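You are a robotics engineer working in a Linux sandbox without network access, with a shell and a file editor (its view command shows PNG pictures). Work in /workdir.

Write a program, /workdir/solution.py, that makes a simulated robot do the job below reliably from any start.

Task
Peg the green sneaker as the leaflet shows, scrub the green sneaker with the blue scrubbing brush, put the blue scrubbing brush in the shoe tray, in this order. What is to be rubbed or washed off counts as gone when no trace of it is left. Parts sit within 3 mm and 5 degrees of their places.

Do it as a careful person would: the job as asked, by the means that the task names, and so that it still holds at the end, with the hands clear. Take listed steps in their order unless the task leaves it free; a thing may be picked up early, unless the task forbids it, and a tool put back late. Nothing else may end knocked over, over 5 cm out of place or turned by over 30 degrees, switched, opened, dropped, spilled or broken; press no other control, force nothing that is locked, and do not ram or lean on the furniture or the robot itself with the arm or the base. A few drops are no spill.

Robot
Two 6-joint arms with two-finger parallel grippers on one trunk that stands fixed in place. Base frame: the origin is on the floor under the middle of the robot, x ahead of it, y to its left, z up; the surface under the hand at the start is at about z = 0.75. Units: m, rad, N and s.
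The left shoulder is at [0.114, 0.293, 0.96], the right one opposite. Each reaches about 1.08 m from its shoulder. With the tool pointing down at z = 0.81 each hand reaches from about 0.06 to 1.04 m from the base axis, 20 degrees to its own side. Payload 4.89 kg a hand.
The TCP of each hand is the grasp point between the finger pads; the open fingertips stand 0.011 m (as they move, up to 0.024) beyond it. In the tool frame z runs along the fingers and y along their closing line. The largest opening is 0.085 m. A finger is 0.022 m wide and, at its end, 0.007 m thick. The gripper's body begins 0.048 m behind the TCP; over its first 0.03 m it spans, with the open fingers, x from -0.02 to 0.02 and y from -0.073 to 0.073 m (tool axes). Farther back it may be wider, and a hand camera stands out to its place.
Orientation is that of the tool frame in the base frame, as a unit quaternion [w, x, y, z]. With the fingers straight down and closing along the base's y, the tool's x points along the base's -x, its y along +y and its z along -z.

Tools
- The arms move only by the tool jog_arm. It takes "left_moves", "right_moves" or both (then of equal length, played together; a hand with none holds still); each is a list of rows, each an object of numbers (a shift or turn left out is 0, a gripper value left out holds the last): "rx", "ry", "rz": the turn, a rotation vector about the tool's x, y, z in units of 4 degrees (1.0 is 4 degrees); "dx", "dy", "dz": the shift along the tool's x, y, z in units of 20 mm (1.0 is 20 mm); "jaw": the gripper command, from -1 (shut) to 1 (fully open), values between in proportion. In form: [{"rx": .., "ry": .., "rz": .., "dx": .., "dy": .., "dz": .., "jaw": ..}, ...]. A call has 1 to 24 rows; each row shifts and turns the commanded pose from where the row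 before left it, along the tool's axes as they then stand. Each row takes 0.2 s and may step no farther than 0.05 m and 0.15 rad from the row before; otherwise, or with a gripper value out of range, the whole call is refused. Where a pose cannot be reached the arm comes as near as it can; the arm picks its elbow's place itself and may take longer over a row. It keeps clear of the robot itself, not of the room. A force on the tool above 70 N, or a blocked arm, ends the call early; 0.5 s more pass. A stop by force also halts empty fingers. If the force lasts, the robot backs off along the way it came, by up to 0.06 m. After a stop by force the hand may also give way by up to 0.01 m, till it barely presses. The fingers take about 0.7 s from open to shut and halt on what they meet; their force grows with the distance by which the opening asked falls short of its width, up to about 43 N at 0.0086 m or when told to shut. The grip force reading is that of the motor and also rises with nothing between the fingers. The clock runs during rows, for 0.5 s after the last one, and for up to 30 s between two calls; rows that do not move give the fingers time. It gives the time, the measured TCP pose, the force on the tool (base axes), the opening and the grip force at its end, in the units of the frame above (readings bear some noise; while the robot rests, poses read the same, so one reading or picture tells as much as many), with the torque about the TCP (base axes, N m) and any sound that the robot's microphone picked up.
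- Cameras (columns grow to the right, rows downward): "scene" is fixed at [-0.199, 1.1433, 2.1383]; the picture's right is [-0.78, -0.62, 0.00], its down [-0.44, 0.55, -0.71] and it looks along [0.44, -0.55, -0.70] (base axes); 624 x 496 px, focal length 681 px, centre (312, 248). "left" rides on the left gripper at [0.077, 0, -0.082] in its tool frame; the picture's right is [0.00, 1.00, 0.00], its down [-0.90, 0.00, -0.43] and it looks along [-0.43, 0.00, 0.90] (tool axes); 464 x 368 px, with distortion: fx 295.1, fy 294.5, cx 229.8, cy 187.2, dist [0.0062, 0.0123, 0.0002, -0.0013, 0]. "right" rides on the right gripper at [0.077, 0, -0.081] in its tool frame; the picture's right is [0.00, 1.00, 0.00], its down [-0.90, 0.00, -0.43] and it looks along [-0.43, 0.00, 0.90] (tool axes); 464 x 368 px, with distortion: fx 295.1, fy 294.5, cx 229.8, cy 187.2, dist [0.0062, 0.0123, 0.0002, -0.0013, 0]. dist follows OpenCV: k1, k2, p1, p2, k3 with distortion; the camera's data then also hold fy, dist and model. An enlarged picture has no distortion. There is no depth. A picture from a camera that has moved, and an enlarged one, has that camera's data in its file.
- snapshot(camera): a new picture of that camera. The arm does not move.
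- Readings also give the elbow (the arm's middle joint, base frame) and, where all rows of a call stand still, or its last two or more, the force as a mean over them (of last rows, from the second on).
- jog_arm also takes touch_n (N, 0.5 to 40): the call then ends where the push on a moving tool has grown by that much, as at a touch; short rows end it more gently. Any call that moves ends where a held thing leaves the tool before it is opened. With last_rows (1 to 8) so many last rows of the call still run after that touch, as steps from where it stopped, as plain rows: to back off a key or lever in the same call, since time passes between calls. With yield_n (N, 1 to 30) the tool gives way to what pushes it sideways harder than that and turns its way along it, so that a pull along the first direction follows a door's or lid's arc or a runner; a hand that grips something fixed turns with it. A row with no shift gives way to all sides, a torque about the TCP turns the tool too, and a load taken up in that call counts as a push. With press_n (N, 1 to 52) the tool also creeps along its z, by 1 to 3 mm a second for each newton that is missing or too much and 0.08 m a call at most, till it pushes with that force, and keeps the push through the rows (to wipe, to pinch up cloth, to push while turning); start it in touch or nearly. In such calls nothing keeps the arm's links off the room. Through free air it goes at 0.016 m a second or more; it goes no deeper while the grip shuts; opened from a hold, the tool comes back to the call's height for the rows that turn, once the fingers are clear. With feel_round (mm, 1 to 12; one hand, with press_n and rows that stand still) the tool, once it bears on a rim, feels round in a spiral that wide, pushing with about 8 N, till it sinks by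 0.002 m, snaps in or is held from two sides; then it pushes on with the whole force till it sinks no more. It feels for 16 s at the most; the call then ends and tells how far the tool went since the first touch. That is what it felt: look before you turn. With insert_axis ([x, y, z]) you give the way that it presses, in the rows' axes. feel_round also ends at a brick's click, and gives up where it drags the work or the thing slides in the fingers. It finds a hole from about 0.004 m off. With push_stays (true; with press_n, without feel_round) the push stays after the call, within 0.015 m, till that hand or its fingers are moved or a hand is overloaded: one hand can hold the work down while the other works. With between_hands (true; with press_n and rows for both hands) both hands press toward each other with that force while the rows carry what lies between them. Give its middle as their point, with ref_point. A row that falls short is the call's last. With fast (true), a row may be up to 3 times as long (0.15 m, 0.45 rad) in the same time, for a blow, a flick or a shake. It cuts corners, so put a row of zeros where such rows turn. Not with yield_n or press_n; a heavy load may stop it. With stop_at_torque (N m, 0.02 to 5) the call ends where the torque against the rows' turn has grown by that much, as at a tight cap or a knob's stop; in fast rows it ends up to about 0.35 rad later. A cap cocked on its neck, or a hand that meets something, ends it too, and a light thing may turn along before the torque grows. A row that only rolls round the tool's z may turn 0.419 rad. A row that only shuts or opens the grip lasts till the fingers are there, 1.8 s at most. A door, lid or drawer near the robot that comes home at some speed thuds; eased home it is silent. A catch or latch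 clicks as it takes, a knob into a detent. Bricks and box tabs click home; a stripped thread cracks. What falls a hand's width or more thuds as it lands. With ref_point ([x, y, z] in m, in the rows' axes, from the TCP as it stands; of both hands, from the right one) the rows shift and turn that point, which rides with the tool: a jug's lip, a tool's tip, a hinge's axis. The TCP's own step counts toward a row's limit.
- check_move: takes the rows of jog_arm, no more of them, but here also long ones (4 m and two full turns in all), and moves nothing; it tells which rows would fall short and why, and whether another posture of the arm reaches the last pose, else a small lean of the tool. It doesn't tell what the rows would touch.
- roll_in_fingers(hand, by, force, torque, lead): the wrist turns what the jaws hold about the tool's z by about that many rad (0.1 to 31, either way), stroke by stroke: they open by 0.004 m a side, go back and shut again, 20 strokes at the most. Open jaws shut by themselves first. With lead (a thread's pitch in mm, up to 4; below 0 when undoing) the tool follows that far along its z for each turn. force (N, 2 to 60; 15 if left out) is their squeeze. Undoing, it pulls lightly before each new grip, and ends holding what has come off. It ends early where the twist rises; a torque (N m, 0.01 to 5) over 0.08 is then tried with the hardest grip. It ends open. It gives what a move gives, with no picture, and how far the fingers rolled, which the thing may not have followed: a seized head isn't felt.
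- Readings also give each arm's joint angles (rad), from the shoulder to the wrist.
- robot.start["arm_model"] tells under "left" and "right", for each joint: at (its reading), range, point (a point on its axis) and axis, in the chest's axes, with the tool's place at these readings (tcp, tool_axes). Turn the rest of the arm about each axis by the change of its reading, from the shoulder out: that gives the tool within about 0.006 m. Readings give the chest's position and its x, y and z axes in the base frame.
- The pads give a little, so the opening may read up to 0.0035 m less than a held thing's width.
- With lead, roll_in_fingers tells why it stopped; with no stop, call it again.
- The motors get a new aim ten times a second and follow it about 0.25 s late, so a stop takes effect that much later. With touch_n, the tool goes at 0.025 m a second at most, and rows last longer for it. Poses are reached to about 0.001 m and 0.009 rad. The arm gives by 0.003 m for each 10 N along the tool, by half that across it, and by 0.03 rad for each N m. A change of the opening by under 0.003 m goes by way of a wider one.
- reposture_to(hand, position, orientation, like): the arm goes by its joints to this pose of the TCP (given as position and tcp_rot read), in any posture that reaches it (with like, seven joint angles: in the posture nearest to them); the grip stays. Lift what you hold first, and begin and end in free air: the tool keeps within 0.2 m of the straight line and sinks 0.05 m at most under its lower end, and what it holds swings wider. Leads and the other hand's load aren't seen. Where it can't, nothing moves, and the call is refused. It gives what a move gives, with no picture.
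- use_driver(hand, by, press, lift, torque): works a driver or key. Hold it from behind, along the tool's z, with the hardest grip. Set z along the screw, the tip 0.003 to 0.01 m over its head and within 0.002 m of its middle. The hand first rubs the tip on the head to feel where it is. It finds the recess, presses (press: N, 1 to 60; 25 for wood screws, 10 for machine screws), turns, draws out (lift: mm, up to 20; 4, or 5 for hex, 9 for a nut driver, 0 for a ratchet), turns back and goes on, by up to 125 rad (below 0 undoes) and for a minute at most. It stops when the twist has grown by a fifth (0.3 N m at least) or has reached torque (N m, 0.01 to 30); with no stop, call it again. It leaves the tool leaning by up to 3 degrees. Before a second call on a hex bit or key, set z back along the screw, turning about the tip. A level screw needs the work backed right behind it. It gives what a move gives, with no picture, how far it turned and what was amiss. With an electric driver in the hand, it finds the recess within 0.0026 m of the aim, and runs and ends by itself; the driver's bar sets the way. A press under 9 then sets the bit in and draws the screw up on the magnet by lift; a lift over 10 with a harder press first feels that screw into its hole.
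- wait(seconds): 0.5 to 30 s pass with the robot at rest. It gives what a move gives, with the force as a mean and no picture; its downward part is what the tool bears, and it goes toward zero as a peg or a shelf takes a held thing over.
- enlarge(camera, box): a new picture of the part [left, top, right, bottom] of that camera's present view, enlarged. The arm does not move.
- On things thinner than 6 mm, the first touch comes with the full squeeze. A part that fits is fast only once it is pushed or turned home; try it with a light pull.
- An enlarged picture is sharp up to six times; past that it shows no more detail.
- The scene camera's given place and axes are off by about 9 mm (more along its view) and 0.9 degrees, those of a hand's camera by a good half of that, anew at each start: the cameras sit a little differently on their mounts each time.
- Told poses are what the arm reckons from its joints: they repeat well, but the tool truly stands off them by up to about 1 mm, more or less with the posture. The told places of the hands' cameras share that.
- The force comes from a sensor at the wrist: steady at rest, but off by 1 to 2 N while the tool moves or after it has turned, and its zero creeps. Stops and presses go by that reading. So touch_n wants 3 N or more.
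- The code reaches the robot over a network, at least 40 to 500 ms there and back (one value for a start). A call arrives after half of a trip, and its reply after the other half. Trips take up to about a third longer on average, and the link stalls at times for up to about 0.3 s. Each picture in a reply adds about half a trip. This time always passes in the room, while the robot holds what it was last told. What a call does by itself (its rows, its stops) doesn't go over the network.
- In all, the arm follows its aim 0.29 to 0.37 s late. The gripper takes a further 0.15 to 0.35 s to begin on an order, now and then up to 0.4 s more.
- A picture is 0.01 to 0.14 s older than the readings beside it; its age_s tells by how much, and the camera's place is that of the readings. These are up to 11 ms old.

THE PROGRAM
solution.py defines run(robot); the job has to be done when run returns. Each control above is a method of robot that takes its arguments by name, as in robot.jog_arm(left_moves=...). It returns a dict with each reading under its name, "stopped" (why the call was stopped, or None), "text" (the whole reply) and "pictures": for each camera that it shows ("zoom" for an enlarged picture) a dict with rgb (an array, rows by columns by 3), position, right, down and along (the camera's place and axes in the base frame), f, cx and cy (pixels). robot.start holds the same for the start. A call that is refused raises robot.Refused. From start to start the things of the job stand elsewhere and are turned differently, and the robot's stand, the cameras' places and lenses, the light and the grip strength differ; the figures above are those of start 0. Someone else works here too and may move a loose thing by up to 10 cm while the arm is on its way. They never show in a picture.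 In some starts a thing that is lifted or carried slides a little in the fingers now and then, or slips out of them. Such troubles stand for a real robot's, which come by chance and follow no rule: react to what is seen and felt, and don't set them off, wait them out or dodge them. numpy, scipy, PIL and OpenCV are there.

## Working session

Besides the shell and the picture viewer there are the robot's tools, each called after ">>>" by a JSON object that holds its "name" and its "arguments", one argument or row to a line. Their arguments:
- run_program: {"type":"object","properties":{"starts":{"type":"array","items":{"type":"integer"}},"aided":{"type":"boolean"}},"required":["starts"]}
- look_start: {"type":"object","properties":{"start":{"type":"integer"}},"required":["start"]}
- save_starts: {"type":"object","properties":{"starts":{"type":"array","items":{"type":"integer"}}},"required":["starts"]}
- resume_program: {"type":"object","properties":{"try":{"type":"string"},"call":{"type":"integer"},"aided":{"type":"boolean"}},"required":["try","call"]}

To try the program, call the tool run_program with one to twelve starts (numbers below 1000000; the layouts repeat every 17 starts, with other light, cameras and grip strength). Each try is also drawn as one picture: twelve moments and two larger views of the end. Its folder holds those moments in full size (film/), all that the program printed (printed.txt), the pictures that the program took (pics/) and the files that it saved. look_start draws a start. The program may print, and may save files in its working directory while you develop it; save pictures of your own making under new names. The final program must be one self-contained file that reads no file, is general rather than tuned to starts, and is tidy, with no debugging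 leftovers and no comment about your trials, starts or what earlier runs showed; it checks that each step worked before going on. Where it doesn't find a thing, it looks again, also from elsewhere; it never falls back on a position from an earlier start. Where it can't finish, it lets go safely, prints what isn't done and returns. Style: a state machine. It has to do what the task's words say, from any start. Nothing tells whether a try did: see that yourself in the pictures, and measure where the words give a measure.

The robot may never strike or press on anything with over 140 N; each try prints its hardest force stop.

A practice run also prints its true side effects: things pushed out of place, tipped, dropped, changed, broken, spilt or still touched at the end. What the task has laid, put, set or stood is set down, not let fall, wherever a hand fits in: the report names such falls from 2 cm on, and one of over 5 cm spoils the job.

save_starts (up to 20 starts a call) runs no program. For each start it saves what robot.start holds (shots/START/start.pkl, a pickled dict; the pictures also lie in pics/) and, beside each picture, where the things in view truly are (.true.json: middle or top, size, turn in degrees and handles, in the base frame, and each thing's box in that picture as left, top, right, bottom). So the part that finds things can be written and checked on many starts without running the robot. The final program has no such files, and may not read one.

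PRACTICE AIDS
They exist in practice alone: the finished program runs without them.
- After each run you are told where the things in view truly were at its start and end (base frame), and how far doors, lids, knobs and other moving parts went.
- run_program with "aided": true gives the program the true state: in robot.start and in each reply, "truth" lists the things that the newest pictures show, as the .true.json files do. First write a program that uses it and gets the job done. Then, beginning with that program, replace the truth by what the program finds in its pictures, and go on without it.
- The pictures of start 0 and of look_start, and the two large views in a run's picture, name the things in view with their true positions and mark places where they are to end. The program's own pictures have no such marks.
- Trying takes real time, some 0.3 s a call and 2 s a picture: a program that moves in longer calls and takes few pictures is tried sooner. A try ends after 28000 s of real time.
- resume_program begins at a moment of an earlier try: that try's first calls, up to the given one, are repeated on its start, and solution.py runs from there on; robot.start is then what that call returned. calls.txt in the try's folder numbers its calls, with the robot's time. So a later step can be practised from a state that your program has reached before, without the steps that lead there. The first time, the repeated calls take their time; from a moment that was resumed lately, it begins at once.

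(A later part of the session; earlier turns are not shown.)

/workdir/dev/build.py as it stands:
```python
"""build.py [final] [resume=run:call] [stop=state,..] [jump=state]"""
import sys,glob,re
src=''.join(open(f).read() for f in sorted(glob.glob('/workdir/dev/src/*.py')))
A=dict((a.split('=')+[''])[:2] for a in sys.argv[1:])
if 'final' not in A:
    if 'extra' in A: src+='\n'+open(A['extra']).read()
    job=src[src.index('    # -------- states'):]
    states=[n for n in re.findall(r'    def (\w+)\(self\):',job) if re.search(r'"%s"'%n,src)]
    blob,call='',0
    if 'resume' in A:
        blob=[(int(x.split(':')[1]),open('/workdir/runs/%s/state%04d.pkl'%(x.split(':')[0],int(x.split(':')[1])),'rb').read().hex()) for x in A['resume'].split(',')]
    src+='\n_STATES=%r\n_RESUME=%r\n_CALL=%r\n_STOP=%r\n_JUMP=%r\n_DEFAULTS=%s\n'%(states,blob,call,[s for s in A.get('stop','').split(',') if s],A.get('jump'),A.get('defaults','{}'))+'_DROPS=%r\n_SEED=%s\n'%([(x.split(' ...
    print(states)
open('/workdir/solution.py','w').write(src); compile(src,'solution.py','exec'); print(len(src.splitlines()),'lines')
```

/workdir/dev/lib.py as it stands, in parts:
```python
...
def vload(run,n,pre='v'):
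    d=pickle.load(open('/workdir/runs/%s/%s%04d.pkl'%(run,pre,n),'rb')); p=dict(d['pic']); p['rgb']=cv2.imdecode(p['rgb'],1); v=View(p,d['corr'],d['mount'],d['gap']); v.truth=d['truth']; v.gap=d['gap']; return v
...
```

```bash
cd /workdir/dev; for r in $(ls ../runs | tail -4); do echo == $r; W=150 ./lg $r | grep "touch_n\|SETB\|press\|STATE retr\| -1.0 \[\|Error" | cut -c1-125 | head -24; done
```

```text
== 049_start113
 217 0.0 STATE retrieve_peg
 227 375.5 jog l 24 {'touch_n': 5} [744.5 -50.7 809.1] F [-0.6,0.2,1.2] M [-0.02,-0.05,0.0] gap 0.0359 0.2 row 21 (left touch
 228 377.3 jog l 5 {'press_n': 8} [744.5 -50.8 808.6] F [0.1,-0.2,7.6] M [0.05,-0.14,0.02] gap 0.0364 0.8 
 230 380.5 SETBACK the left hand met something on its way down
 235 387.2 STATE retrieve_peg
 249 409.7 jog l 24 {'touch_n': 5} [728.8 -75.4 799.8] F [0.7,-0.4,1.2] M [-0.01,-0.01,-0.01] gap 0.0359 0.4 row 23 (left tou
 250 411.5 jog l 5 {'press_n': 8} [730.1 -76.6 798.5] F [-1.3,-1.2,6.9] M [-0.12,-0.07,-0.07] gap 0.0364 1.5 
 251 413.7 SETBACK the left hand met something on its way down
 256 420.3 STATE retrieve_peg
 267 442.1 jog l 24 {'touch_n': 5} [736.8 -48.8 794.4] F [0.1,0.1,0.0] M [-0.03,0.02,-0.01] gap 0.0081 0.1 
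 268 443.3 jog l 2 {'touch_n': 5} [737.4 -49.2 793.4] F [0.4,-0.2,0.5] M [-0.03,0.01,-0.01] gap 0.0081 0.5 row 2 (left touch 
 269 445.5 jog l 7 {'press_n': 5} [732.5 -25.8 792.9] F [1.1,-1.8,5.6] M [-0.01,-0.05,-0.04] gap 0.0083 1.0 
 271 449.1 STATE retrieve_peg
 281 469.9 jog l 24 {'touch_n': 5} [732.1 -4.1 790.8] F [0.7,0.2,-0.4] M [-0.02,0.07,-0.01] gap 0.0359 0.0 
 282 471.4 jog l 2 {'touch_n': 5} [736.8 -2.9 783.2] F [-0.3,0.4,0.6] M [-0.06,0.02,-0.03] gap 0.0359 0.1 row 2 (left touch 
 283 472.8 jog l 1 -1.0 [736.8 -2.9 783.3] F [-0.5,0.7,0.7] M [-0.09,0.02,-0.05] gap 0.0216 25.7 
 288 490.2 jog l 10 {'touch_n': 3.5} [677.2 383.2 788.2] F [0.1,-0.2,-0.4] M [-0.04,0.07,-0.04] gap 0.0216 26.3 row 6 (left t
 290 493.2 STATE retrieve_peg
== 050_start100
 160 0.0 STATE retrieve_peg
 177 271.8 jog l 24 {'touch_n': 5} [688.3 68.6 797.5] F [-0.3,0.2,1.0] M [0.01,-0.03,0.0] gap 0.008 0.1 row 24 (left touch 
 178 274.1 jog l 8 {'press_n': 5} [705.5 46.1 792. ] F [0.0,0.6,-0.5] M [-0.09,0.03,0.0] gap 0.008 0.0 
 179 276.7 STATE retrieve_peg
 189 300.3 jog l 24 {'touch_n': 5} [687.4 57.8 782.5] F [-0.2,0.3,0.7] M [-0.08,-0.06,0.03] gap 0.03 0.1 row 24 (left touch 
 190 301.8 jog l 1 -1.0 [687.3 57.8 782.6] F [-0.3,0.4,0.7] M [-0.05,-0.06,-0.01] gap 0.0217 41.1 
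 194 313.4 jog l 11 {'touch_n': 3.5} [715.9 491.6 782.5] F [0.8,-0.2,-0.1] M [0.06,0.09,0.01] gap 0.0217 40.5 row 11 (left to
 196 316.1 STATE retrieve_peg
== 051_start111
 216 0.0 STATE retrieve_peg
 226 371.0 jog l 24 {'touch_n': 5} [699.5 188.3 782.6] F [-0.6,0.0,0.4] M [0.02,-0.11,-0.01] gap 0.0301 0.0 
 227 372.3 jog l 2 {'touch_n': 5} [698.3 189.1 777.9] F [-0.3,0.2,1.5] M [0.02,-0.02,-0.01] gap 0.0295 0.0 row 2 (left touch 
 228 373.7 jog l 1 -1.0 [698.2 189.1 778. ] F [-0.1,0.1,0.4] M [-0.02,0.0,0.0] gap 0.022 23.5 
 233 392.1 jog l 11 {'touch_n': 3.5} [609.9 499.1 782. ] F [0.2,-0.1,0.8] M [-0.06,-0.02,-0.01] gap 0.0217 23.7 row 10 (left 
 235 395.1 STATE retrieve_peg
== 052_start116
 149 0.0 STATE retrieve_peg
 159 307.0 jog l 24 {'touch_n': 5} [571.9 208.1 804.2] F [0.2,-0.1,0.4] M [0.04,0.04,0.01] gap 0.03 0.1 
 160 308.4 jog l 2 {'touch_n': 5} [576.7 206. 795.3] F [-0.7,-0.1,-0.8] M [-0.01,-0.14,0.03] gap 0.03 0.0 
 161 310.1 jog l 1 -1.0 [576.7 207.9 795.5] F [-1.2,3.9,2.6] M [0.16,0.03,0.16] gap 0.022 35.9 
 164 320.5 jog l 10 {'touch_n': 3.5} [663. 339.6 781.3] F [0.4,-0.6,1.5] M [0.05,0.05,-0.03] gap 0.0216 36.2 row 8 (left touc
 166 323.9 STATE retrieve_peg
```

```bash
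cd /workdir/dev; python build.py | tail -1
```

```text
1485 lines
```

>>> {"name": "run_program", "arguments": {
  "starts": [117,118,119,120,121,122,123,124,125,126]
}}

```text
start 117: the program ran to its end; ended at 553 s after 304 calls; force stops 0; side effects: none; picture: runs/053_start117/film.png
truly, at the start (base frame, m): scrubbing cradle middle [0.665, 0.165, 0.779], turned -90.0 degrees; rest bar middle [0.83, 0.272, 0.763], turned -3.0 degrees; rest bar middle [0.884, 0.27, 0.763], turned -3.0 degrees; holding peg middle [0.939, 0.333, 0.802], turned -93.0 degrees; holding peg middle [0.936, 0.268, 0.802], turned -93.0 degrees; holding peg middle [0.933, 0.203, 0.802], turned -93.0 degrees; green sneaker middle [0.71, 0.504, 0.804], turned 0.0 degrees; blue scrubbing brush middle [0.569, -0.286, 0.765], turned 91.0 degrees
truly, at the end (base frame, m): scrubbing cradle middle [0.665, 0.165, 0.779], turned -90.0 degrees; rest bar middle [0.664, 0.114, 0.763], turned 90.0 degrees; rest bar middle [0.665, 0.264, 0.763], turned 90.0 degrees; holding peg middle [0.642, 0.328, 0.8], turned 171.0 degrees; holding peg middle [0.71, 0.16, 0.801], turned 39.0 degrees; holding peg middle [0.61, 0.001, 0.8], turned 4.0 degrees; green sneaker middle [0.662, 0.165, 0.822], turned -91.0 degrees; blue scrubbing brush middle [0.707, 0.503, 0.767], turned -180.0 degrees; shoe tray top [0.71, 0.504, 0.754], turned -90.0 degrees
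truly, parts that move: soap pump slides from 0 (shut) to 10 (open) mm: -0 at the start, -0 to -0 on the way, -0 at the end; white cleaner spray button slides from 0 (shut) to 4 (open) mm: -0 at the start, -0 to -0 on the way, -0 at the end
The job is done.

start 118: the program ran to its end; ended at 521 s after 317 calls; force stops 0; side effects: none; picture: runs/053_start118/film.png
truly, at the start (base frame, m): scrubbing cradle middle [0.614, 0.117, 0.779], turned -90.0 degrees; rest bar middle [0.765, 0.22, 0.763], turned -1.0 degrees; rest bar middle [0.819, 0.219, 0.763], turned -1.0 degrees; holding peg middle [0.871, 0.284, 0.802], turned -91.0 degrees; holding peg middle [0.871, 0.219, 0.802], turned -91.0 degrees; holding peg middle [0.87, 0.154, 0.802], turned -91.0 degrees; green sneaker middle [0.653, 0.453, 0.804], turned -2.0 degrees; blue scrubbing brush middle [0.571, -0.398, 0.765], turned -109.0 degrees; shoe tray top [0.653, 0.452, 0.754], turned -92.0 degrees; worn stud middle [0.593, 0.813, 0.91], turned -90.0 degrees; worn stud middle [0.643, 0.813, 0.91], turned -90.0 degrees; new stud middle [0.578, 0.623, 0.776], turned -90.0 degrees; new stud middle [0.632, 0.623, 0.776], turned -90.0 degrees; new stud middle [0.578, 0.677, 0.776], turned -90.0 degrees; new stud middle [0.632, 0.677, 0.776], turned -90.0 degrees; shoe tray middle [0.653, 0.452, 0.756], turned -92.0 degrees
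truly, at the end (base frame, m): scrubbing cradle middle [0.614, 0.117, 0.779], turned -90.0 degrees; rest bar middle [0.613, 0.066, 0.763], turned 90.0 degrees; rest bar middle [0.615, 0.217, 0.763], turned 90.0 degrees; holding peg middle [0.659, 0.112, 0.801], turned 40.0 degrees; holding peg middle [0.559, -0.046, 0.8], turned 5.0 degrees; holding peg middle [0.592, 0.28, 0.8], turned -170.0 degrees; green sneaker middle [0.611, 0.117, 0.822], turned -91.0 degrees; blue scrubbing brush middle [0.648, 0.454, 0.767], turned 178.0 degrees; shoe tray top [0.652, 0.454, 0.754], turned -92.0 degrees; worn stud middle [0.593, 0.813, 0.91], turned -90.0 degrees; worn stud middle [0.643, 0.813, 0.91], turned -90.0 degrees; new stud middle [0.578, 0.623, 0.776], turned -90.0 degrees; new stud middle [0.632, 0.623, 0.776], turned -90.0 degrees; new stud middle [0.578, 0.677, 0.776], turned -90.0 degrees; shoe tray middle [0.652, 0.454, 0.756], turned -92.0 degrees; stud block middle [0.605, 0.65, 0.759], turned -90.0 degrees
truly, parts that move: soap pump slides from 0 (shut) to 10 (open) mm: -0 at the start, -0 to -0 on the way, -0 at the end; white cleaner spray button slides from 0 (shut) to 4 (open) mm: -0 at the start, -0 to -0 on the way, -0 at the end
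The job is done.

start 119: the program ran to its end; ended at 512 s after 303 calls; force stops 0; side effects: none; picture: runs/053_start119/film.png
truly, at the start (base frame, m): scrubbing cradle middle [0.615, 0.115, 0.779], turned -90.0 degrees; rest bar middle [0.789, 0.208, 0.763], turned 5.0 degrees; rest bar middle [0.843, 0.213, 0.763], turned 5.0 degrees; holding peg middle [0.888, 0.283, 0.802], turned -85.0 degrees; holding peg middle [0.894, 0.218, 0.802], turned -85.0 degrees; holding peg middle [0.9, 0.153, 0.802], turned -85.0 degrees; green sneaker middle [0.66, 0.446, 0.804], turned 0.0 degrees; blue scrubbing brush middle [0.575, -0.393, 0.765], turned -106.0 degrees; new stud middle [0.578, 0.623, 0.776], turned -90.0 degrees; new stud middle [0.632, 0.623, 0.776], turned -90.0 degrees; black-bristled shoe brush middle [0.781, 0.019, 0.768], turned -108.0 degrees; new stud middle [0.578, 0.677, 0.776], turned -90.0 degrees; worn stud middle [0.593, 0.813, 0.91], turned -90.0 degrees; shoe tray middle [0.66, 0.445, 0.756], turned -90.0 degrees; stud block middle [0.605, 0.65, 0.759], turned -90.0 degrees; new stud middle [0.632, 0.677, 0.776], turned -90.0 degrees
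truly, at the end (base frame, m): scrubbing cradle middle [0.615, 0.115, 0.779], turned -90.0 degrees; rest bar middle [0.615, 0.064, 0.763], turned 89.0 degrees; rest bar middle [0.615, 0.215, 0.763], turned 90.0 degrees; holding peg middle [0.66, 0.11, 0.801], turned 46.0 degrees; holding peg middle [0.56, -0.049, 0.8], turned 11.0 degrees; holding peg middle [0.593, 0.278, 0.8], turned -165.0 degrees; green sneaker middle [0.611, 0.115, 0.822], turned -91.0 degrees; blue scrubbing brush middle [0.654, 0.445, 0.767], turned -180.0 degrees; shoe tray top [0.659, 0.447, 0.754], turned -90.0 degrees; new stud middle [0.578, 0.623, 0.776], turned -90.0 degrees; new stud middle [0.632, 0.623, 0.776], turned -90.0 degrees; black-bristled shoe brush middle [0.781, 0.019, 0.768], turned -108.0 degrees; new stud middle [0.578, 0.677, 0.776], turned -90.0 degrees; worn stud middle [0.593, 0.813, 0.91], turned -90.0 degrees; shoe tray middle [0.659, 0.447, 0.756], turned -90.0 degrees; stud block middle [0.605, 0.65, 0.759], turned -90.0 degrees
truly, parts that move: soap pump slides from 0 (shut) to 10 (open) mm: -0 at the start, -0 to -0 on the way, -0 at the end; white cleaner spray button slides from 0 (shut) to 4 (open) mm: -0 at the start, -0 to -0 on the way, -0 at the end
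The job is done.

start 120: the program ran to its end; ended at 649 s after 368 calls; force stops 0; side effects: none; picture: runs/053_start120/film.png
truly, at the start (base frame, m): scrubbing cradle middle [0.597, 0.117, 0.779], turned -90.0 degrees; rest bar middle [0.781, 0.22, 0.763], turned 0.0 degrees; rest bar middle [0.835, 0.22, 0.763], turned 0.0 degrees; holding peg middle [0.887, 0.285, 0.802], turned -90.0 degrees; holding peg middle [0.887, 0.22, 0.802], turned -90.0 degrees; holding peg middle [0.887, 0.155, 0.802], turned -90.0 degrees; green sneaker middle [0.652, 0.47, 0.804], turned 0.0 degrees; blue scrubbing brush middle [0.565, -0.399, 0.765], turned -123.0 degrees; new stud middle [0.578, 0.623, 0.776], turned -90.0 degrees; shoe tray middle [0.652, 0.469, 0.756], turned -90.0 degrees; black-bristled shoe brush middle [0.781, 0.019, 0.768], turned -108.0 degrees; new stud middle [0.632, 0.623, 0.776], turned -90.0 degrees; new stud middle [0.578, 0.677, 0.776], turned -90.0 degrees; right red sneaker middle [0.735, -0.247, 0.801], turned -41.0 degrees; brass wire brush middle [0.772, -0.151, 0.76], turned -83.0 degrees; stud block middle [0.605, 0.65, 0.759], turned -90.0 degrees
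truly, at the end (base frame, m): scrubbing cradle middle [0.597, 0.117, 0.779], turned -90.0 degrees; rest bar middle [0.598, 0.066, 0.763], turned 90.0 degrees; rest bar middle [0.596, 0.217, 0.763], turned 90.0 degrees; holding peg middle [0.642, 0.113, 0.801], turned 119.0 degrees; holding peg middle [0.543, -0.048, 0.8], turned 6.0 degrees; holding peg middle [0.573, 0.28, 0.8], turned -169.0 degrees; green sneaker middle [0.595, 0.117, 0.822], turned -90.0 degrees; blue scrubbing brush middle [0.65, 0.458, 0.767], turned -177.0 degrees; shoe tray top [0.65, 0.46, 0.754], turned -87.0 degrees; new stud middle [0.578, 0.623, 0.776], turned -90.0 degrees; shoe tray middle [0.65, 0.46, 0.756], turned -87.0 degrees; black-bristled shoe brush middle [0.781, 0.019, 0.768], turned -108.0 degrees; new stud middle [0.632, 0.623, 0.776], turned -90.0 degrees; new stud middle [0.578, 0.677, 0.776], turned -90.0 degrees; brass wire brush middle [0.772, -0.151, 0.76], turned -83.0 degrees; right red sneaker middle [0.735, -0.247, 0.801], turned -41.0 degrees
truly, parts that move: soap pump slides from 0 (shut) to 10 (open) mm: -0 at the start, -0 to -0 on the way, -0 at the end; white cleaner spray button slides from 0 (shut) to 4 (open) mm: -0 at the start, -0 to -0 on the way, -0 at the end
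Setback in set_peg: the left hand lost what it held
The job is done.

start 121: the program ran to its end; ended at 537 s after 292 calls; force stops 0; side effects: none; picture: runs/053_start121/film.png
truly, at the start (base frame, m): scrubbing cradle middle [0.656, -0.026, 0.779], turned -92.0 degrees; rest bar middle [0.831, 0.07, 0.763], turned 0.0 degrees; rest bar middle [0.885, 0.07, 0.763], turned 0.0 degrees; holding peg middle [0.937, 0.135, 0.802], turned -90.0 degrees; holding peg middle [0.937, 0.07, 0.802], turned -90.0 degrees; holding peg middle [0.937, 0.005, 0.802], turned -90.0 degrees; green sneaker middle [0.71, 0.296, 0.804], turned 0.0 degrees; blue scrubbing brush middle [0.609, -0.554, 0.765], turned -101.0 degrees; new stud middle [0.628, 0.473, 0.776], turned -90.0 degrees; worn stud middle [0.693, 0.663, 0.91], turned -90.0 degrees; new stud middle [0.682, 0.473, 0.776], turned -90.0 degrees; new stud middle [0.628, 0.527, 0.776], turned -90.0 degrees; stud block middle [0.655, 0.5, 0.759], turned -90.0 degrees; new stud middle [0.682, 0.527, 0.776], turned -90.0 degrees; shoe tray middle [0.71, 0.295, 0.756], turned -90.0 degrees; worn stud middle [0.698, 0.719, 0.91], turned -90.0 degrees
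truly, at the end (base frame, m): scrubbing cradle middle [0.656, -0.026, 0.779], turned -92.0 degrees; rest bar middle [0.654, -0.076, 0.763], turned 88.0 degrees; rest bar middle [0.658, 0.074, 0.763], turned 88.0 degrees; holding peg middle [0.701, -0.032, 0.801], turned 49.0 degrees; holding peg middle [0.596, -0.187, 0.8], turned 13.0 degrees; holding peg middle [0.638, 0.138, 0.8], turned -163.0 degrees; green sneaker middle [0.653, -0.024, 0.822], turned -92.0 degrees; blue scrubbing brush middle [0.705, 0.296, 0.767], turned -180.0 degrees; shoe tray top [0.709, 0.297, 0.754], turned -90.0 degrees; new stud middle [0.628, 0.473, 0.776], turned -90.0 degrees; new stud middle [0.682, 0.473, 0.776], turned -90.0 degrees; new stud middle [0.628, 0.527, 0.776], turned -90.0 degrees; stud block middle [0.655, 0.5, 0.759], turned -90.0 degrees; new stud middle [0.682, 0.527, 0.776], turned -90.0 degrees; shoe tray middle [0.709, 0.297, 0.756], turned -90.0 degrees; worn stud middle [0.698, 0.719, 0.91], turned -90.0 degrees
truly, parts that move: soap pump slides from 0 (shut) to 10 (open) mm: -0 at the start, -0 to -0 on the way, -0 at the end; white cleaner spray button slides from 0 (shut) to 4 (open) mm: -0 at the start, -0 to -0 on the way, -0 at the end
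The job is done.

start 122: the program ran to its end; ended at 584 s after 303 calls; force stops 0; side effects: none; picture: runs/053_start122/film.png
truly, at the start (base frame, m): scrubbing cradle middle [0.66, 0.119, 0.779], turned -90.0 degrees; rest bar middle [0.831, 0.22, 0.763], turned 0.0 degrees; rest bar middle [0.885, 0.22, 0.763], turned 0.0 degrees; holding peg middle [0.937, 0.285, 0.802], turned -90.0 degrees; holding peg middle [0.937, 0.22, 0.802], turned -90.0 degrees; holding peg middle [0.937, 0.155, 0.802], turned -90.0 degrees; green sneaker middle [0.708, 0.464, 0.804], turned 2.0 degrees; blue scrubbing brush middle [0.565, -0.317, 0.765], turned 89.0 degrees; new stud middle [0.628, 0.623, 0.776], turned -90.0 degrees; new stud middle [0.682, 0.623, 0.776], turned -90.0 degrees; worn stud middle [0.643, 0.813, 0.91], turned -90.0 degrees; new stud middle [0.628, 0.677, 0.776], turned -90.0 degrees; shoe tray middle [0.709, 0.464, 0.756], turned -88.0 degrees; stud block middle [0.655, 0.65, 0.759], turned -90.0 degrees; worn stud middle [0.693, 0.813, 0.91], turned -90.0 degrees; new stud middle [0.682, 0.677, 0.776], turned -90.0 degrees
truly, at the end (base frame, m): scrubbing cradle middle [0.66, 0.119, 0.779], turned -90.0 degrees; rest bar middle [0.66, 0.068, 0.763], turned 89.0 degrees; rest bar middle [0.661, 0.218, 0.763], turned 90.0 degrees; holding peg middle [0.705, 0.114, 0.801], turned 40.0 degrees; holding peg middle [0.604, -0.044, 0.8], turned 5.0 degrees; holding peg middle [0.639, 0.283, 0.8], turned -171.0 degrees; green sneaker middle [0.657, 0.12, 0.822], turned -91.0 degrees; blue scrubbing brush middle [0.7, 0.463, 0.767], turned -178.0 degrees; shoe tray top [0.708, 0.465, 0.754], turned -88.0 degrees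; new stud middle [0.628, 0.623, 0.776], turned -90.0 degrees; new stud middle [0.682, 0.623, 0.776], turned -90.0 degrees; worn stud middle [0.643, 0.813, 0.91], turned -90.0 degrees; new stud middle [0.628, 0.677, 0.776], turned -90.0 degrees; shoe tray middle [0.708, 0.465, 0.756], turned -88.0 degrees; stud block middle [0.655, 0.65, 0.759], turned -90.0 degrees; worn stud middle [0.693, 0.813, 0.91], turned -90.0 degrees
truly, parts that move: soap pump slides from 0 (shut) to 10 (open) mm: -0 at the start, -0 to -0 on the way, -0 at the end; white cleaner spray button slides from 0 (shut) to 4 (open) mm: -0 at the start, -0 to -0 on the way, -0 at the end
The job is done.

start 123: the program ran to its end; ended at 579 s after 295 calls; force stops 0; side effects: none; picture: runs/053_start123/film.png
truly, at the start (base frame, m): scrubbing cradle middle [0.565, 0.015, 0.779], turned -90.0 degrees; rest bar middle [0.729, 0.118, 0.763], turned 0.0 degrees; rest bar middle [0.783, 0.118, 0.763], turned 0.0 degrees; holding peg middle [0.835, 0.183, 0.802], turned -90.0 degrees; holding peg middle [0.835, 0.118, 0.802], turned -90.0 degrees; holding peg middle [0.836, 0.053, 0.802], turned -90.0 degrees; green sneaker middle [0.593, 0.352, 0.804], turned 2.0 degrees; blue scrubbing brush middle [0.523, -0.496, 0.765], turned -111.0 degrees; worn stud middle [0.543, 0.713, 0.91], turned -90.0 degrees; new stud middle [0.582, 0.523, 0.776], turned -90.0 degrees; black-bristled shoe brush middle [0.731, -0.081, 0.768], turned -108.0 degrees; new stud middle [0.528, 0.523, 0.776], turned -90.0 degrees; new stud middle [0.582, 0.577, 0.776], turned -90.0 degrees; shoe tray middle [0.593, 0.352, 0.756], turned -88.0 degrees; new stud middle [0.528, 0.577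, 0.776], turned -90.0 degrees; stud block middle [0.555, 0.55, 0.759], turned -90.0 degrees
truly, at the end (base frame, m): scrubbing cradle middle [0.565, 0.015, 0.779], turned -90.0 degrees; rest bar middle [0.565, -0.036, 0.763], turned 90.0 degrees; rest bar middle [0.566, 0.114, 0.763], turned 90.0 degrees; holding peg middle [0.61, 0.011, 0.801], turned 52.0 degrees; holding peg middle [0.51, -0.149, 0.8], turned 13.0 degrees; holding peg middle [0.542, 0.178, 0.8], turned -162.0 degrees; green sneaker middle [0.563, 0.016, 0.822], turned -90.0 degrees; blue scrubbing brush middle [0.588, 0.35, 0.767], turned -178.0 degrees; shoe tray top [0.593, 0.353, 0.754], turned -88.0 degrees; worn stud middle [0.543, 0.713, 0.91], turned -90.0 degrees; new stud middle [0.582, 0.523, 0.776], turned -90.0 degrees; black-bristled shoe brush middle [0.731, -0.081, 0.768], turned -108.0 degrees; new stud middle [0.528, 0.523, 0.776], turned -90.0 degrees; shoe tray middle [0.593, 0.353, 0.756], turned -88.0 degrees; stud block middle [0.555, 0.55, 0.759], turned -90.0 degrees; brass wire brush middle [0.722, -0.251, 0.76], turned -83.0 degrees
truly, parts that move: soap pump slides from 0 (shut) to 10 (open) mm: -0 at the start, -0 to -0 on the way, -0 at the end; white cleaner spray button slides from 0 (shut) to 4 (open) mm: -0 at the start, -0 to -0 on the way, -0 at the end
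The job is done.

start 124: the program ran to its end; ended at 488 s after 292 calls; force stops 0; side effects: none; picture: runs/053_start124/film.png
truly, at the start (base frame, m): scrubbing cradle middle [0.565, 0.015, 0.779], turned -90.0 degrees; rest bar middle [0.736, 0.116, 0.763], turned 4.0 degrees; rest bar middle [0.79, 0.12, 0.763], turned 4.0 degrees; holding peg middle [0.837, 0.188, 0.802], turned -86.0 degrees; holding peg middle [0.842, 0.123, 0.802], turned -86.0 degrees; holding peg middle [0.846, 0.058, 0.802], turned -86.0 degrees; green sneaker middle [0.61, 0.346, 0.804], turned 0.0 degrees; blue scrubbing brush middle [0.515, -0.5, 0.765], turned -109.0 degrees; worn stud middle [0.593, 0.713, 0.91], turned -90.0 degrees; worn stud middle [0.543, 0.713, 0.91], turned -90.0 degrees; new stud middle [0.582, 0.523, 0.776], turned -90.0 degrees; new stud middle [0.528, 0.523, 0.776], turned -90.0 degrees; new stud middle [0.582, 0.577, 0.776], turned -90.0 degrees; new stud middle [0.528, 0.577, 0.776], turned -90.0 degrees; black-bristled shoe brush middle [0.731, -0.081, 0.768], turned -108.0 degrees; stud block middle [0.555, 0.55, 0.759], turned -90.0 degrees
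truly, at the end (base frame, m): scrubbing cradle middle [0.565, 0.015, 0.779], turned -90.0 degrees; rest bar middle [0.565, -0.036, 0.763], turned 90.0 degrees; rest bar middle [0.564, 0.115, 0.763], turned 90.0 degrees; holding peg middle [0.61, 0.011, 0.801], turned 52.0 degrees; holding peg middle [0.51, -0.149, 0.8], turned 17.0 degrees; holding peg middle [0.543, 0.178, 0.8], turned -159.0 degrees; green sneaker middle [0.562, 0.014, 0.822], turned -91.0 degrees; blue scrubbing brush middle [0.613, 0.347, 0.767], turned -180.0 degrees; shoe tray top [0.609, 0.347, 0.754], turned -90.0 degrees; new stud middle [0.582, 0.523, 0.776], turned -90.0 degrees; new stud middle [0.528, 0.523, 0.776], turned -90.0 degrees; new stud middle [0.582, 0.577, 0.776], turned -90.0 degrees; new stud middle [0.528, 0.577, 0.776], turned -90.0 degrees; black-bristled shoe brush middle [0.731, -0.081, 0.768], turned -108.0 degrees; stud block middle [0.555, 0.55, 0.759], turned -90.0 degrees; shoe tray middle [0.609, 0.347, 0.756], turned -90.0 degrees
truly, parts that move: soap pump slides from 0 (shut) to 10 (open) mm: -0 at the start, -0 to -0 on the way, -0 at the end; white cleaner spray button slides from 0 (shut) to 4 (open) mm: -0 at the start, -0 to -0 on the way, -0 at the end
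The job is done.

start 125: the program ran to its end; ended at 576 s after 289 calls; force stops 0; side effects: none; picture: runs/053_start125/film.png
truly, at the start (base frame, m): scrubbing cradle middle [0.615, -0.035, 0.779], turned -90.0 degrees; rest bar middle [0.771, 0.063, 0.763], turned 4.0 degrees; rest bar middle [0.825, 0.067, 0.763], turned 4.0 degrees; holding peg middle [0.873, 0.135, 0.802], turned -86.0 degrees; holding peg middle [0.877, 0.07, 0.802], turned -86.0 degrees; holding peg middle [0.881, 0.005, 0.802], turned -86.0 degrees; green sneaker middle [0.648, 0.303, 0.804], turned -2.0 degrees; blue scrubbing brush middle [0.559, -0.533, 0.765], turned -105.0 degrees; worn stud middle [0.643, 0.663, 0.91], turned -90.0 degrees; black-bristled shoe brush middle [0.781, -0.13, 0.768], turned -108.0 degrees; new stud middle [0.578, 0.473, 0.776], turned -90.0 degrees; new stud middle [0.632, 0.473, 0.776], turned -90.0 degrees; shoe tray middle [0.648, 0.302, 0.756], turned -92.0 degrees; new stud middle [0.578, 0.527, 0.776], turned -90.0 degrees; new stud middle [0.632, 0.527, 0.776], turned -90.0 degrees; stud block middle [0.605, 0.5, 0.759], turned -90.0 degrees
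truly, at the end (base frame, m): scrubbing cradle middle [0.615, -0.035, 0.779], turned -90.0 degrees; rest bar middle [0.614, -0.086, 0.763], turned 90.0 degrees; rest bar middle [0.615, 0.064, 0.763], turned 90.0 degrees; holding peg middle [0.66, -0.04, 0.801], turned 55.0 degrees; holding peg middle [0.56, -0.199, 0.8], turned 20.0 degrees; holding peg middle [0.592, 0.128, 0.8], turned -155.0 degrees; green sneaker middle [0.613, -0.035, 0.822], turned -91.0 degrees; blue scrubbing brush middle [0.643, 0.302, 0.767], turned 178.0 degrees; black-bristled shoe brush middle [0.781, -0.13, 0.768], turned -108.0 degrees; new stud middle [0.632, 0.473, 0.776], turned -90.0 degrees; shoe tray middle [0.646, 0.304, 0.756], turned -92.0 degrees; stud block middle [0.605, 0.5, 0.759], turned -90.0 degrees
truly, parts that move: soap pump slides from 0 (shut) to 10 (open) mm: -0 at the start, -0 to -0 on the way, -0 at the end; white cleaner spray button slides from 0 (shut) to 4 (open) mm: -0 at the start, -0 to -0 on the way, -0 at the end
The job is done.

start 126: the program ran to its end; ended at 586 s after 290 calls; force stops 0; side effects: none; picture: runs/053_start126/film.png
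truly, at the start (base frame, m): scrubbing cradle middle [0.615, 0.065, 0.779], turned -90.0 degrees; rest bar middle [0.785, 0.166, 0.763], turned 0.0 degrees; rest bar middle [0.839, 0.166, 0.763], turned 0.0 degrees; holding peg middle [0.891, 0.232, 0.802], turned -90.0 degrees; holding peg middle [0.891, 0.167, 0.802], turned -90.0 degrees; holding peg middle [0.892, 0.102, 0.802], turned -90.0 degrees; green sneaker middle [0.66, 0.396, 0.804], turned 0.0 degrees; blue scrubbing brush middle [0.584, -0.448, 0.765], turned -110.0 degrees; new stud middle [0.632, 0.573, 0.776], turned -90.0 degrees; new stud middle [0.578, 0.573, 0.776], turned -90.0 degrees; new stud middle [0.632, 0.627, 0.776], turned -90.0 degrees; new stud middle [0.578, 0.627, 0.776], turned -90.0 degrees; shoe tray middle [0.66, 0.395, 0.756], turned -90.0 degrees; stud block middle [0.605, 0.6, 0.759], turned -90.0 degrees; black-bristled shoe brush middle [0.781, -0.031, 0.768], turned -108.0 degrees; right red sneaker middle [0.735, -0.297, 0.801], turned -41.0 degrees
truly, at the end (base frame, m): scrubbing cradle middle [0.615, 0.065, 0.779], turned -90.0 degrees; rest bar middle [0.615, 0.014, 0.763], turned 90.0 degrees; rest bar middle [0.615, 0.165, 0.763], turned 90.0 degrees; holding peg middle [0.66, 0.06, 0.801], turned 45.0 degrees; holding peg middle [0.56, -0.099, 0.8], turned 10.0 degrees; holding peg middle [0.593, 0.228, 0.8], turned -166.0 degrees; green sneaker middle [0.612, 0.064, 0.822], turned -91.0 degrees; blue scrubbing brush middle [0.65, 0.396, 0.767], turned 180.0 degrees; shoe tray top [0.659, 0.397, 0.754], turned -90.0 degrees; new stud middle [0.632, 0.573, 0.776], turned -90.0 degrees; new stud middle [0.578, 0.573, 0.776], turned -90.0 degrees; new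 stud middle [0.632, 0.627, 0.776], turned -90.0 degrees; new stud middle [0.578, 0.627, 0.776], turned -90.0 degrees; shoe tray middle [0.659, 0.397, 0.756], turned -90.0 degrees; stud block middle [0.605, 0.6, 0.759], turned -90.0 degrees; black-bristled shoe brush middle [0.781, -0.031, 0.768], turned -108.0 degrees
truly, parts that move: soap pump slides from 0 (shut) to 10 (open) mm: -0 at the start, -0 to -0 on the way, -0 at the end; white cleaner spray button slides from 0 (shut) to 4 (open) mm: -0 at the start, -0 to -0 on the way, -0 at the end
The job is done.
```

```bash
cd /workdir/dev; grep -c leant ../runs/053*/log.txt | sed 's/.*start//' | tr '\n' ' '; echo; for r in ../runs/053*; do echo -n "${r: -3} "; grep SUDS $r/log.txt | sed 's/.*SUDS//; s/(.*in cradle//' | tr -d "'{}" | cut -c1-140; done; cat dm.py; python dm.py 053
```

```text
117/log.txt:0 118/log.txt:0 119/log.txt:0 120/log.txt:0 121/log.txt:0 122/log.txt:0 123/log.txt:0 124/log.txt:0 125/log.txt:0 126/log.txt:0 
117  forefoot: 0.873, side: 0.289, heel: 0.42, groove: 0.494, collar: 0.329  [-0.3 -2.6 21.8 -0.3  0.1 -0.8]
118  forefoot: 0.522, side: 0.124, heel: 0.392, groove: 0.533, collar: 0.39  [-0.2 -3.3 21.4 -0.4  0.3 -1.3]
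119  forefoot: 0.842, side: 0.334, heel: 0.508, groove: 0.559, collar: 0.465  [-0.4 -3.4 22.2 -0.2  0.2 -1.1]
120  forefoot: 0.53, side: 0.292, heel: 0.436, groove: 0.617, collar: 0.234  [-0.9 -1.9 22.1 -0.4  0.1 -0.4]
121  forefoot: 0.946, side: 0.327, heel: 0.429, groove: 0.399, collar: 0.348  [-0.8 -2.4 21.7 -0.4  0.1  0.1]
122  forefoot: 0.548, side: 0.274, heel: 0.355, groove: 0.457, collar: 0.256  [-1.3 -3.4 21.7 -0.4  0.2 -0.6]
123  forefoot: 0.491, side: 0.195, heel: 0.441, groove: 0.493, collar: 0.264  [-1.4 -2.3 22.1 -0.4  0.1 -0.3]
124  forefoot: 0.838, side: 0.23, heel: 0.383, groove: 0.424, collar: 0.246  [ 0.6 -3.9 21.9 -0.4  0.2 -1.2]
125  forefoot: 0.8, side: 0.168, heel: 0.437, groove: 0.523, collar: 0.312  [-0.  -2.4 22.3 -0.3  0.2 -0.6]
126  forefoot: 0.501, side: 0.253, heel: 0.472, groove: 0.6, collar: 0.285  [ 0.6 -4.2 21.9 -0.5  0.2 -1.4]
"""dm.py PREFIX.. : each run's last inspection against the median of clean runs"""
exec(open('om.py').read().split("if __name__")[0])
import warnings; warnings.simplefilter('ignore')
def insp(run):
    fs=sorted(glob.glob('/workdir/runs/%s/state*.pkl'%run)); ns=[int(f[-8:-4]) for f in fs if pickle.load(open(f,'rb'))[0]=='inspect']
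    return ns
def ratio(run,n):
    c='/tmp/r_%s_%d.npy'%(run,n)
    if not os.path.exists(c):
        ms=maps(run,n,n+13)[:4]; out=[]
        for m in ms:
            a=m[2].copy(); blue=(a[...,2]>1.15*a[...,0])&(a[...,2]>1.04*a[...,1]); a[cv2.dilate(blue.astype(np.uint8),np.ones((9,9)))>0]=np.nan
            out.append(np.log(a[...,2]/a[...,1]))
        np.save(c,np.array(out,np.float32))
    return np.load(c)
def nblur(a,s):
    w=np.isfinite(a).astype(np.float32); return np.where(w>0,cv2.GaussianBlur(np.nan_to_num(a),(0,0),s)/(cv2.GaussianBlur(w,(0,0),s)+1e-6),np.nan)
if not os.path.exists('clean_ref.npy'):
    runs=[os.path.basename(d) for d in sorted(glob.glob('/workdir/runs/03[89]*'))]
    np.save('clean_ref.npy',np.nanmedian([ratio(r,insp(r)[-1]) for r in runs],0))
REF=np.load('clean_ref.npy')
poly=np.array([(-138,-53),(60,-54),(100,-49),(132,-41),(130,-27),(110,-21),(70,-18),(40,-8),(10,3),(-25,22),(-40,58),(-100,52),(-132,38)])
MASK=np.zeros(xs.shape,np.uint8); cv2.fillPoly(MASK,[np.c_[(poly[:,0]+146)*3,(62-poly[:,1])*3].astype(np.int32)],1)
def diff(run,n):
    D=[]
    for a,b in zip(ratio(run,n),REF):
        a,b=nblur(a,1.3),nblur(b,1.3); ok=np.isfinite(a+b)&(MASK>0)
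        gy,gx=np.gradient(b); X=np.dstack([np.ones_like(b),b,gx,gy,xs,ys,cv2.Laplacian(b.astype(np.float32),cv2.CV_32F)]); ok&=np.isfinite(X.sum(2))
        if ok.sum()<500: continue
        c=np.linalg.lstsq(X[ok],a[ok],rcond=None)[0]; r=a-X@c
        D.append(np.where(ok,r/(1+(np.hypot(gx,gy)/0.012)**2)**0.5,np.nan))
    return np.nanmin(D,0)
ims=[]
for p in sys.argv[1:]:
  for d in sorted(glob.glob('/workdir/runs/%s*'%p)):
    run=os.path.basename(d)
    for n in insp(run)[-1:]:
        try: r=diff(run,n)
        except Exception as e: print(run,e); continue
        i=np.unravel_index(np.nanargmax(r),r.shape); print(run,n,'max %.3f at (%.0f,%.0f)'%(r[i],xs[i],ys[i]),'px>0.03:',(r>0.03).sum())
        im=cv2.applyColorMap(np.clip((np.nan_to_num(r,nan=-1)+0.015)/0.06*255,0,255).astype(np.uint8),cv2.COLORMAP_TURBO)[:360,10:850,::-1].copy()
        im=cv2.resize(im,None,fx=0.72,fy=0.72,interpolation=cv2.INTER_AREA); cv2.putText(im,run,(400,20),0,0.55,(255,255,255)); ims.append(im)
mont(ims,3)
053_start117 276 max 0.039 at (-40,20) px>0.03: 272
053_start118 289 max 0.273 at (-51,56) px>0.03: 558
053_start119 275 max 0.222 at (-29,33) px>0.03: 251
053_start120 340 max 0.160 at (-31,27) px>0.03: 263
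053_start121 264 max 0.086 at (-44,51) px>0.03: 57
053_start122 275 max 0.261 at (-50,50) px>0.03: 1573
053_start123 267 max 0.119 at (-28,30) px>0.03: 75
053_start124 264 max 0.203 at (-47,48) px>0.03: 535
053_start125 261 max 0.225 at (-53,55) px>0.03: 716
053_start126 262 max 0.269 at (-45,38) px>0.03: 2327
```

View /tmp/m.png

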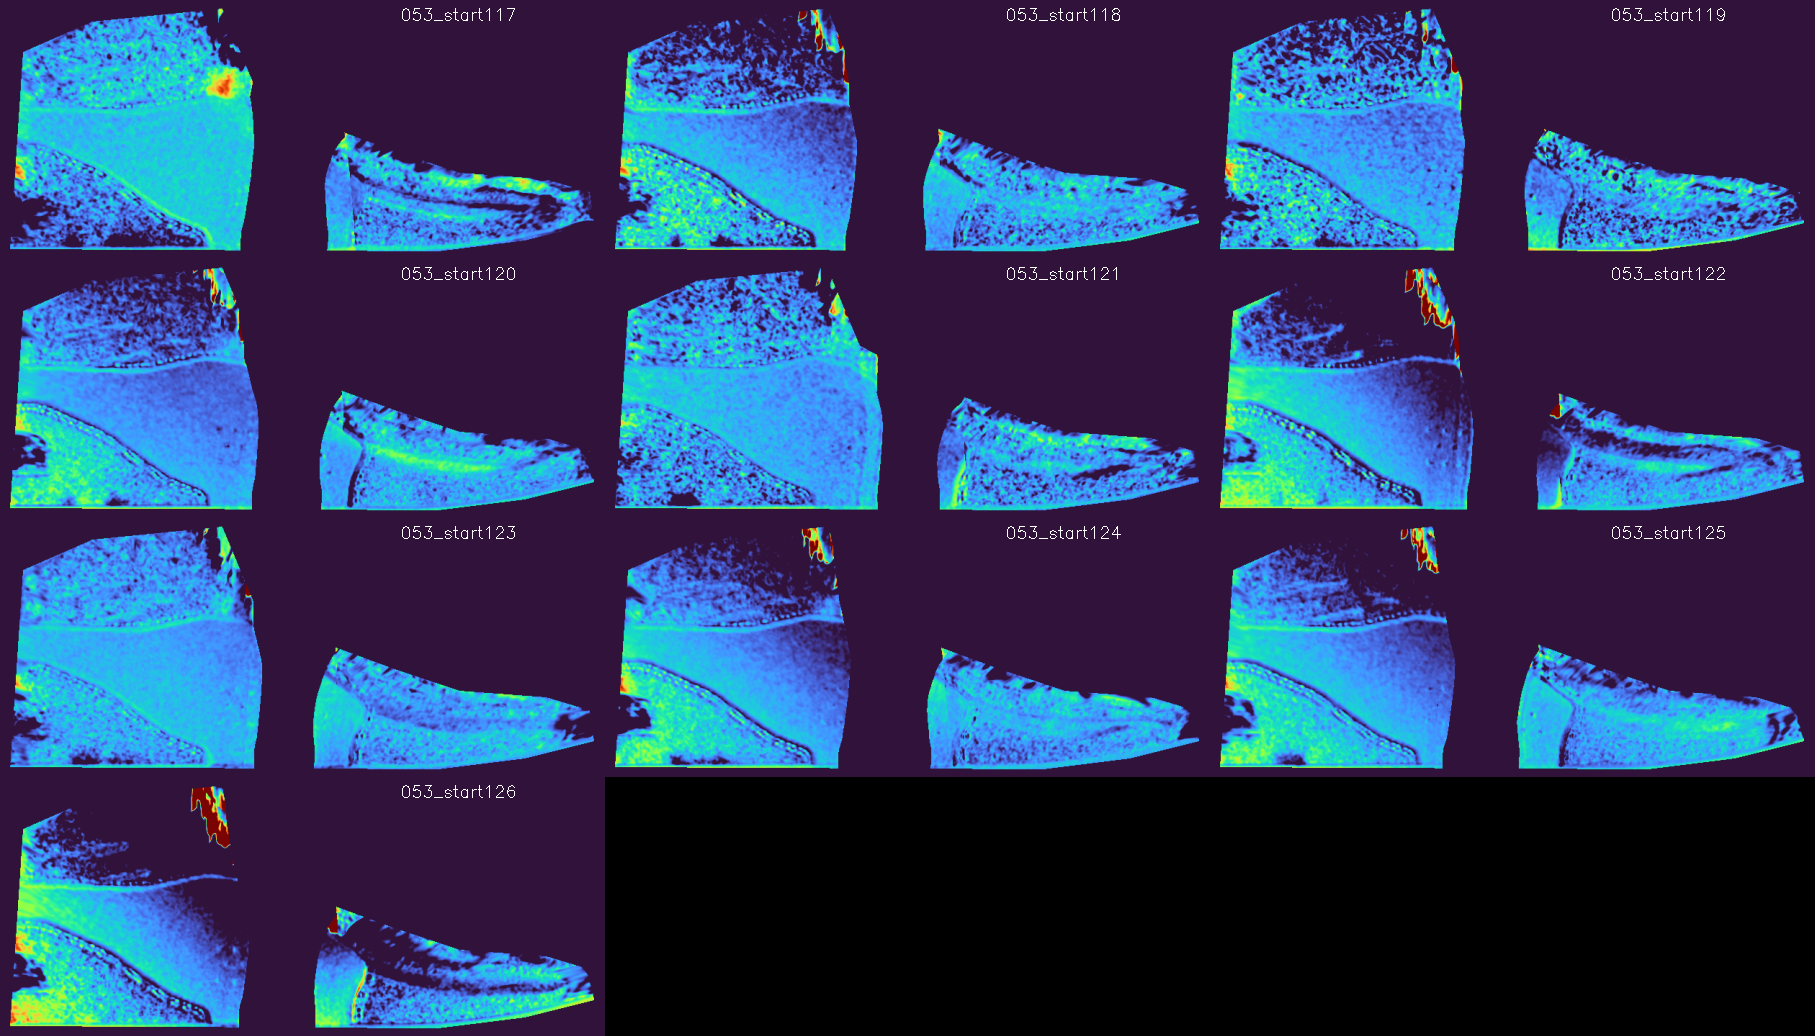

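```bash
cd /workdir/dev; ./py <<E
import os,re
rows=[]
for s in (117,124,121):
    r='053_start%d'%s
    zs=sorted(int(f[1:5]) for f in os.listdir('/workdir/runs/'+r) if re.match(r'z\d+',f))[-4:]
    rows.append(np.hstack([cv2.resize(vload(r,n,'z').rgb,(490,392),interpolation=cv2.INTER_AREA) for n in zs]))
print(vload(r,zs[0],'z').rgb.shape)
cv2.imwrite('/tmp/m.png',np.vstack(rows)[...,::-1])
E
```

```text
(374, 464, 3)
```

View /tmp/m.png

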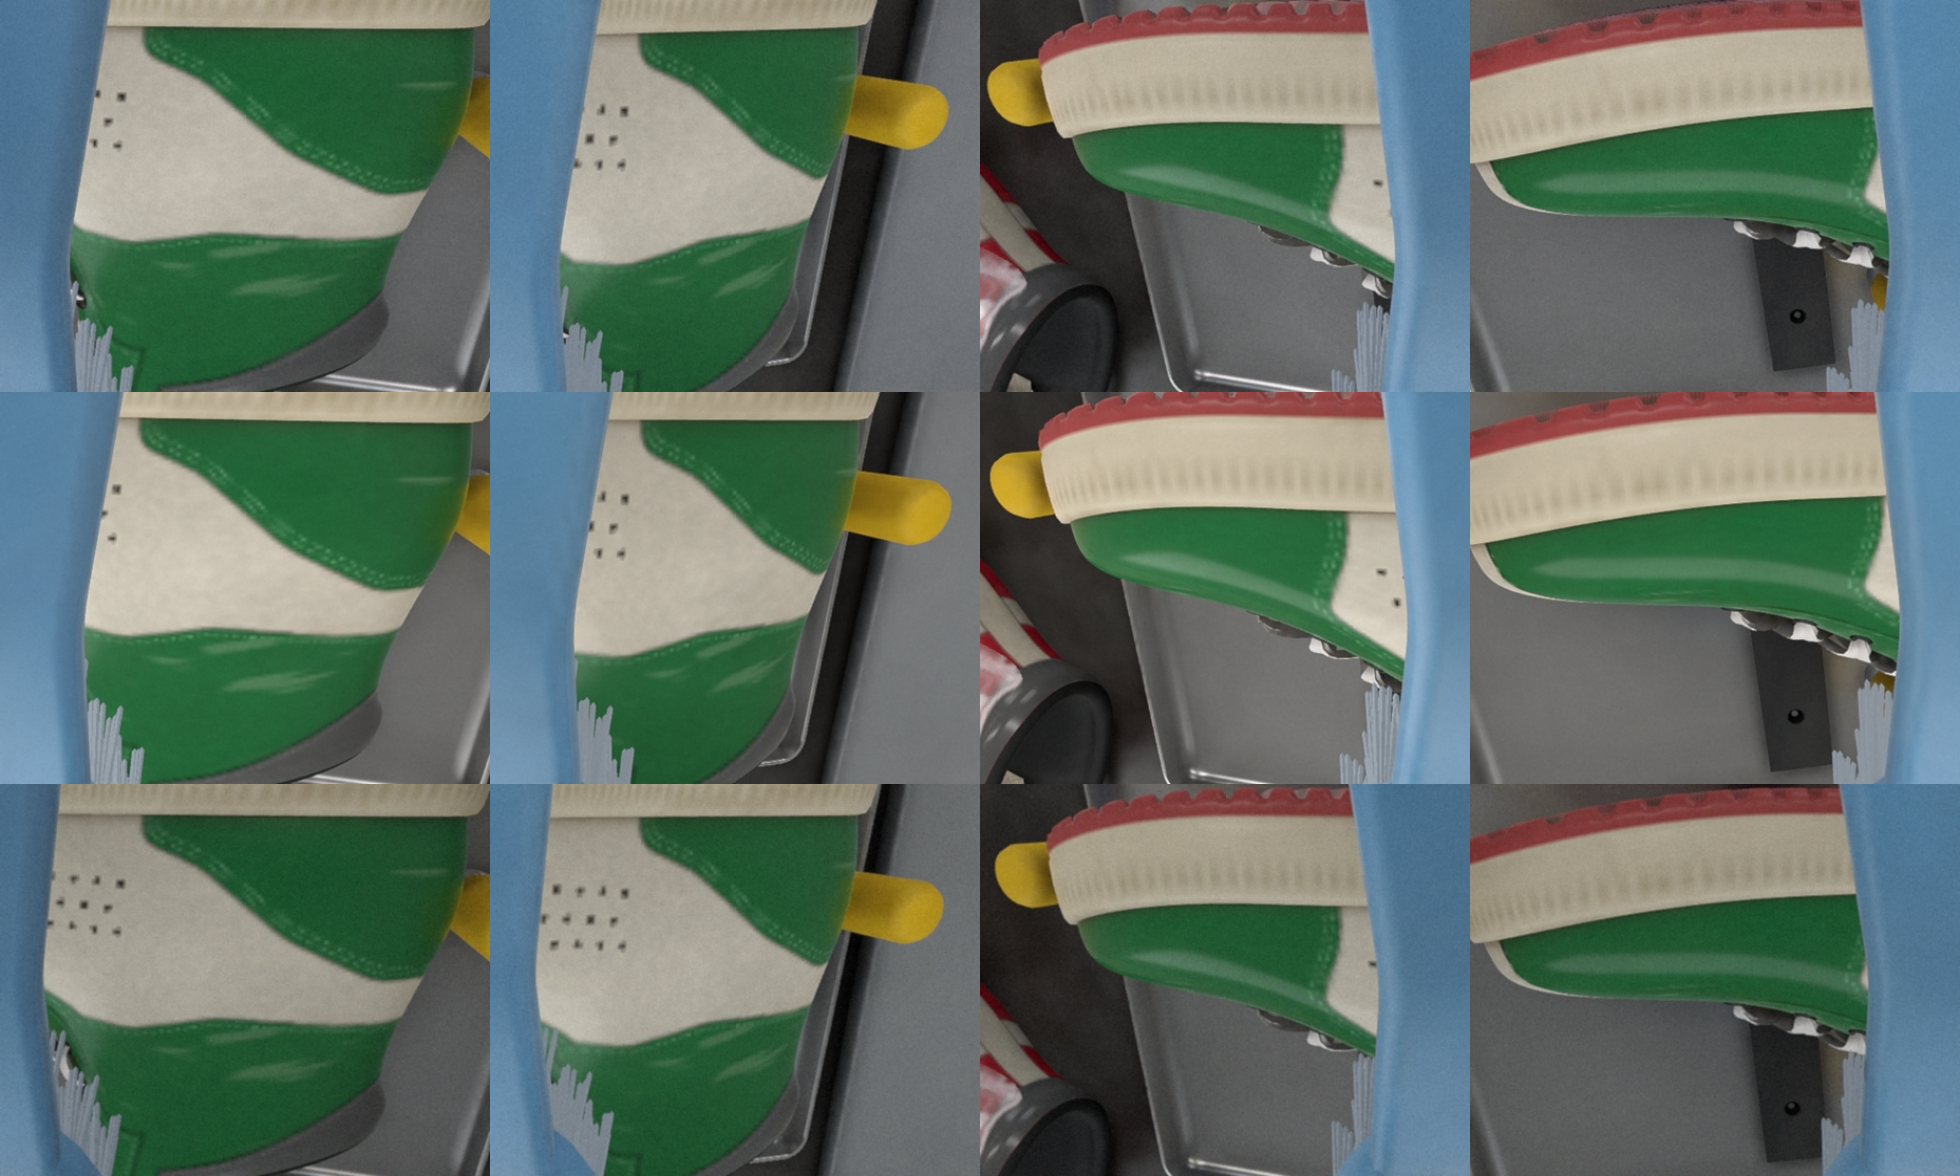

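```bash
cd /workdir/dev; python build.py final; cp /workdir/solution.py good_053.py; cp -r src src_053; python build.py drops=set_peg:1:0:16,set_peg:3:0:16,hand_over:1:0:7,scrub:1:0:50 seed=3 | tail -1
```

```text
1367 lines
1485 lines
```

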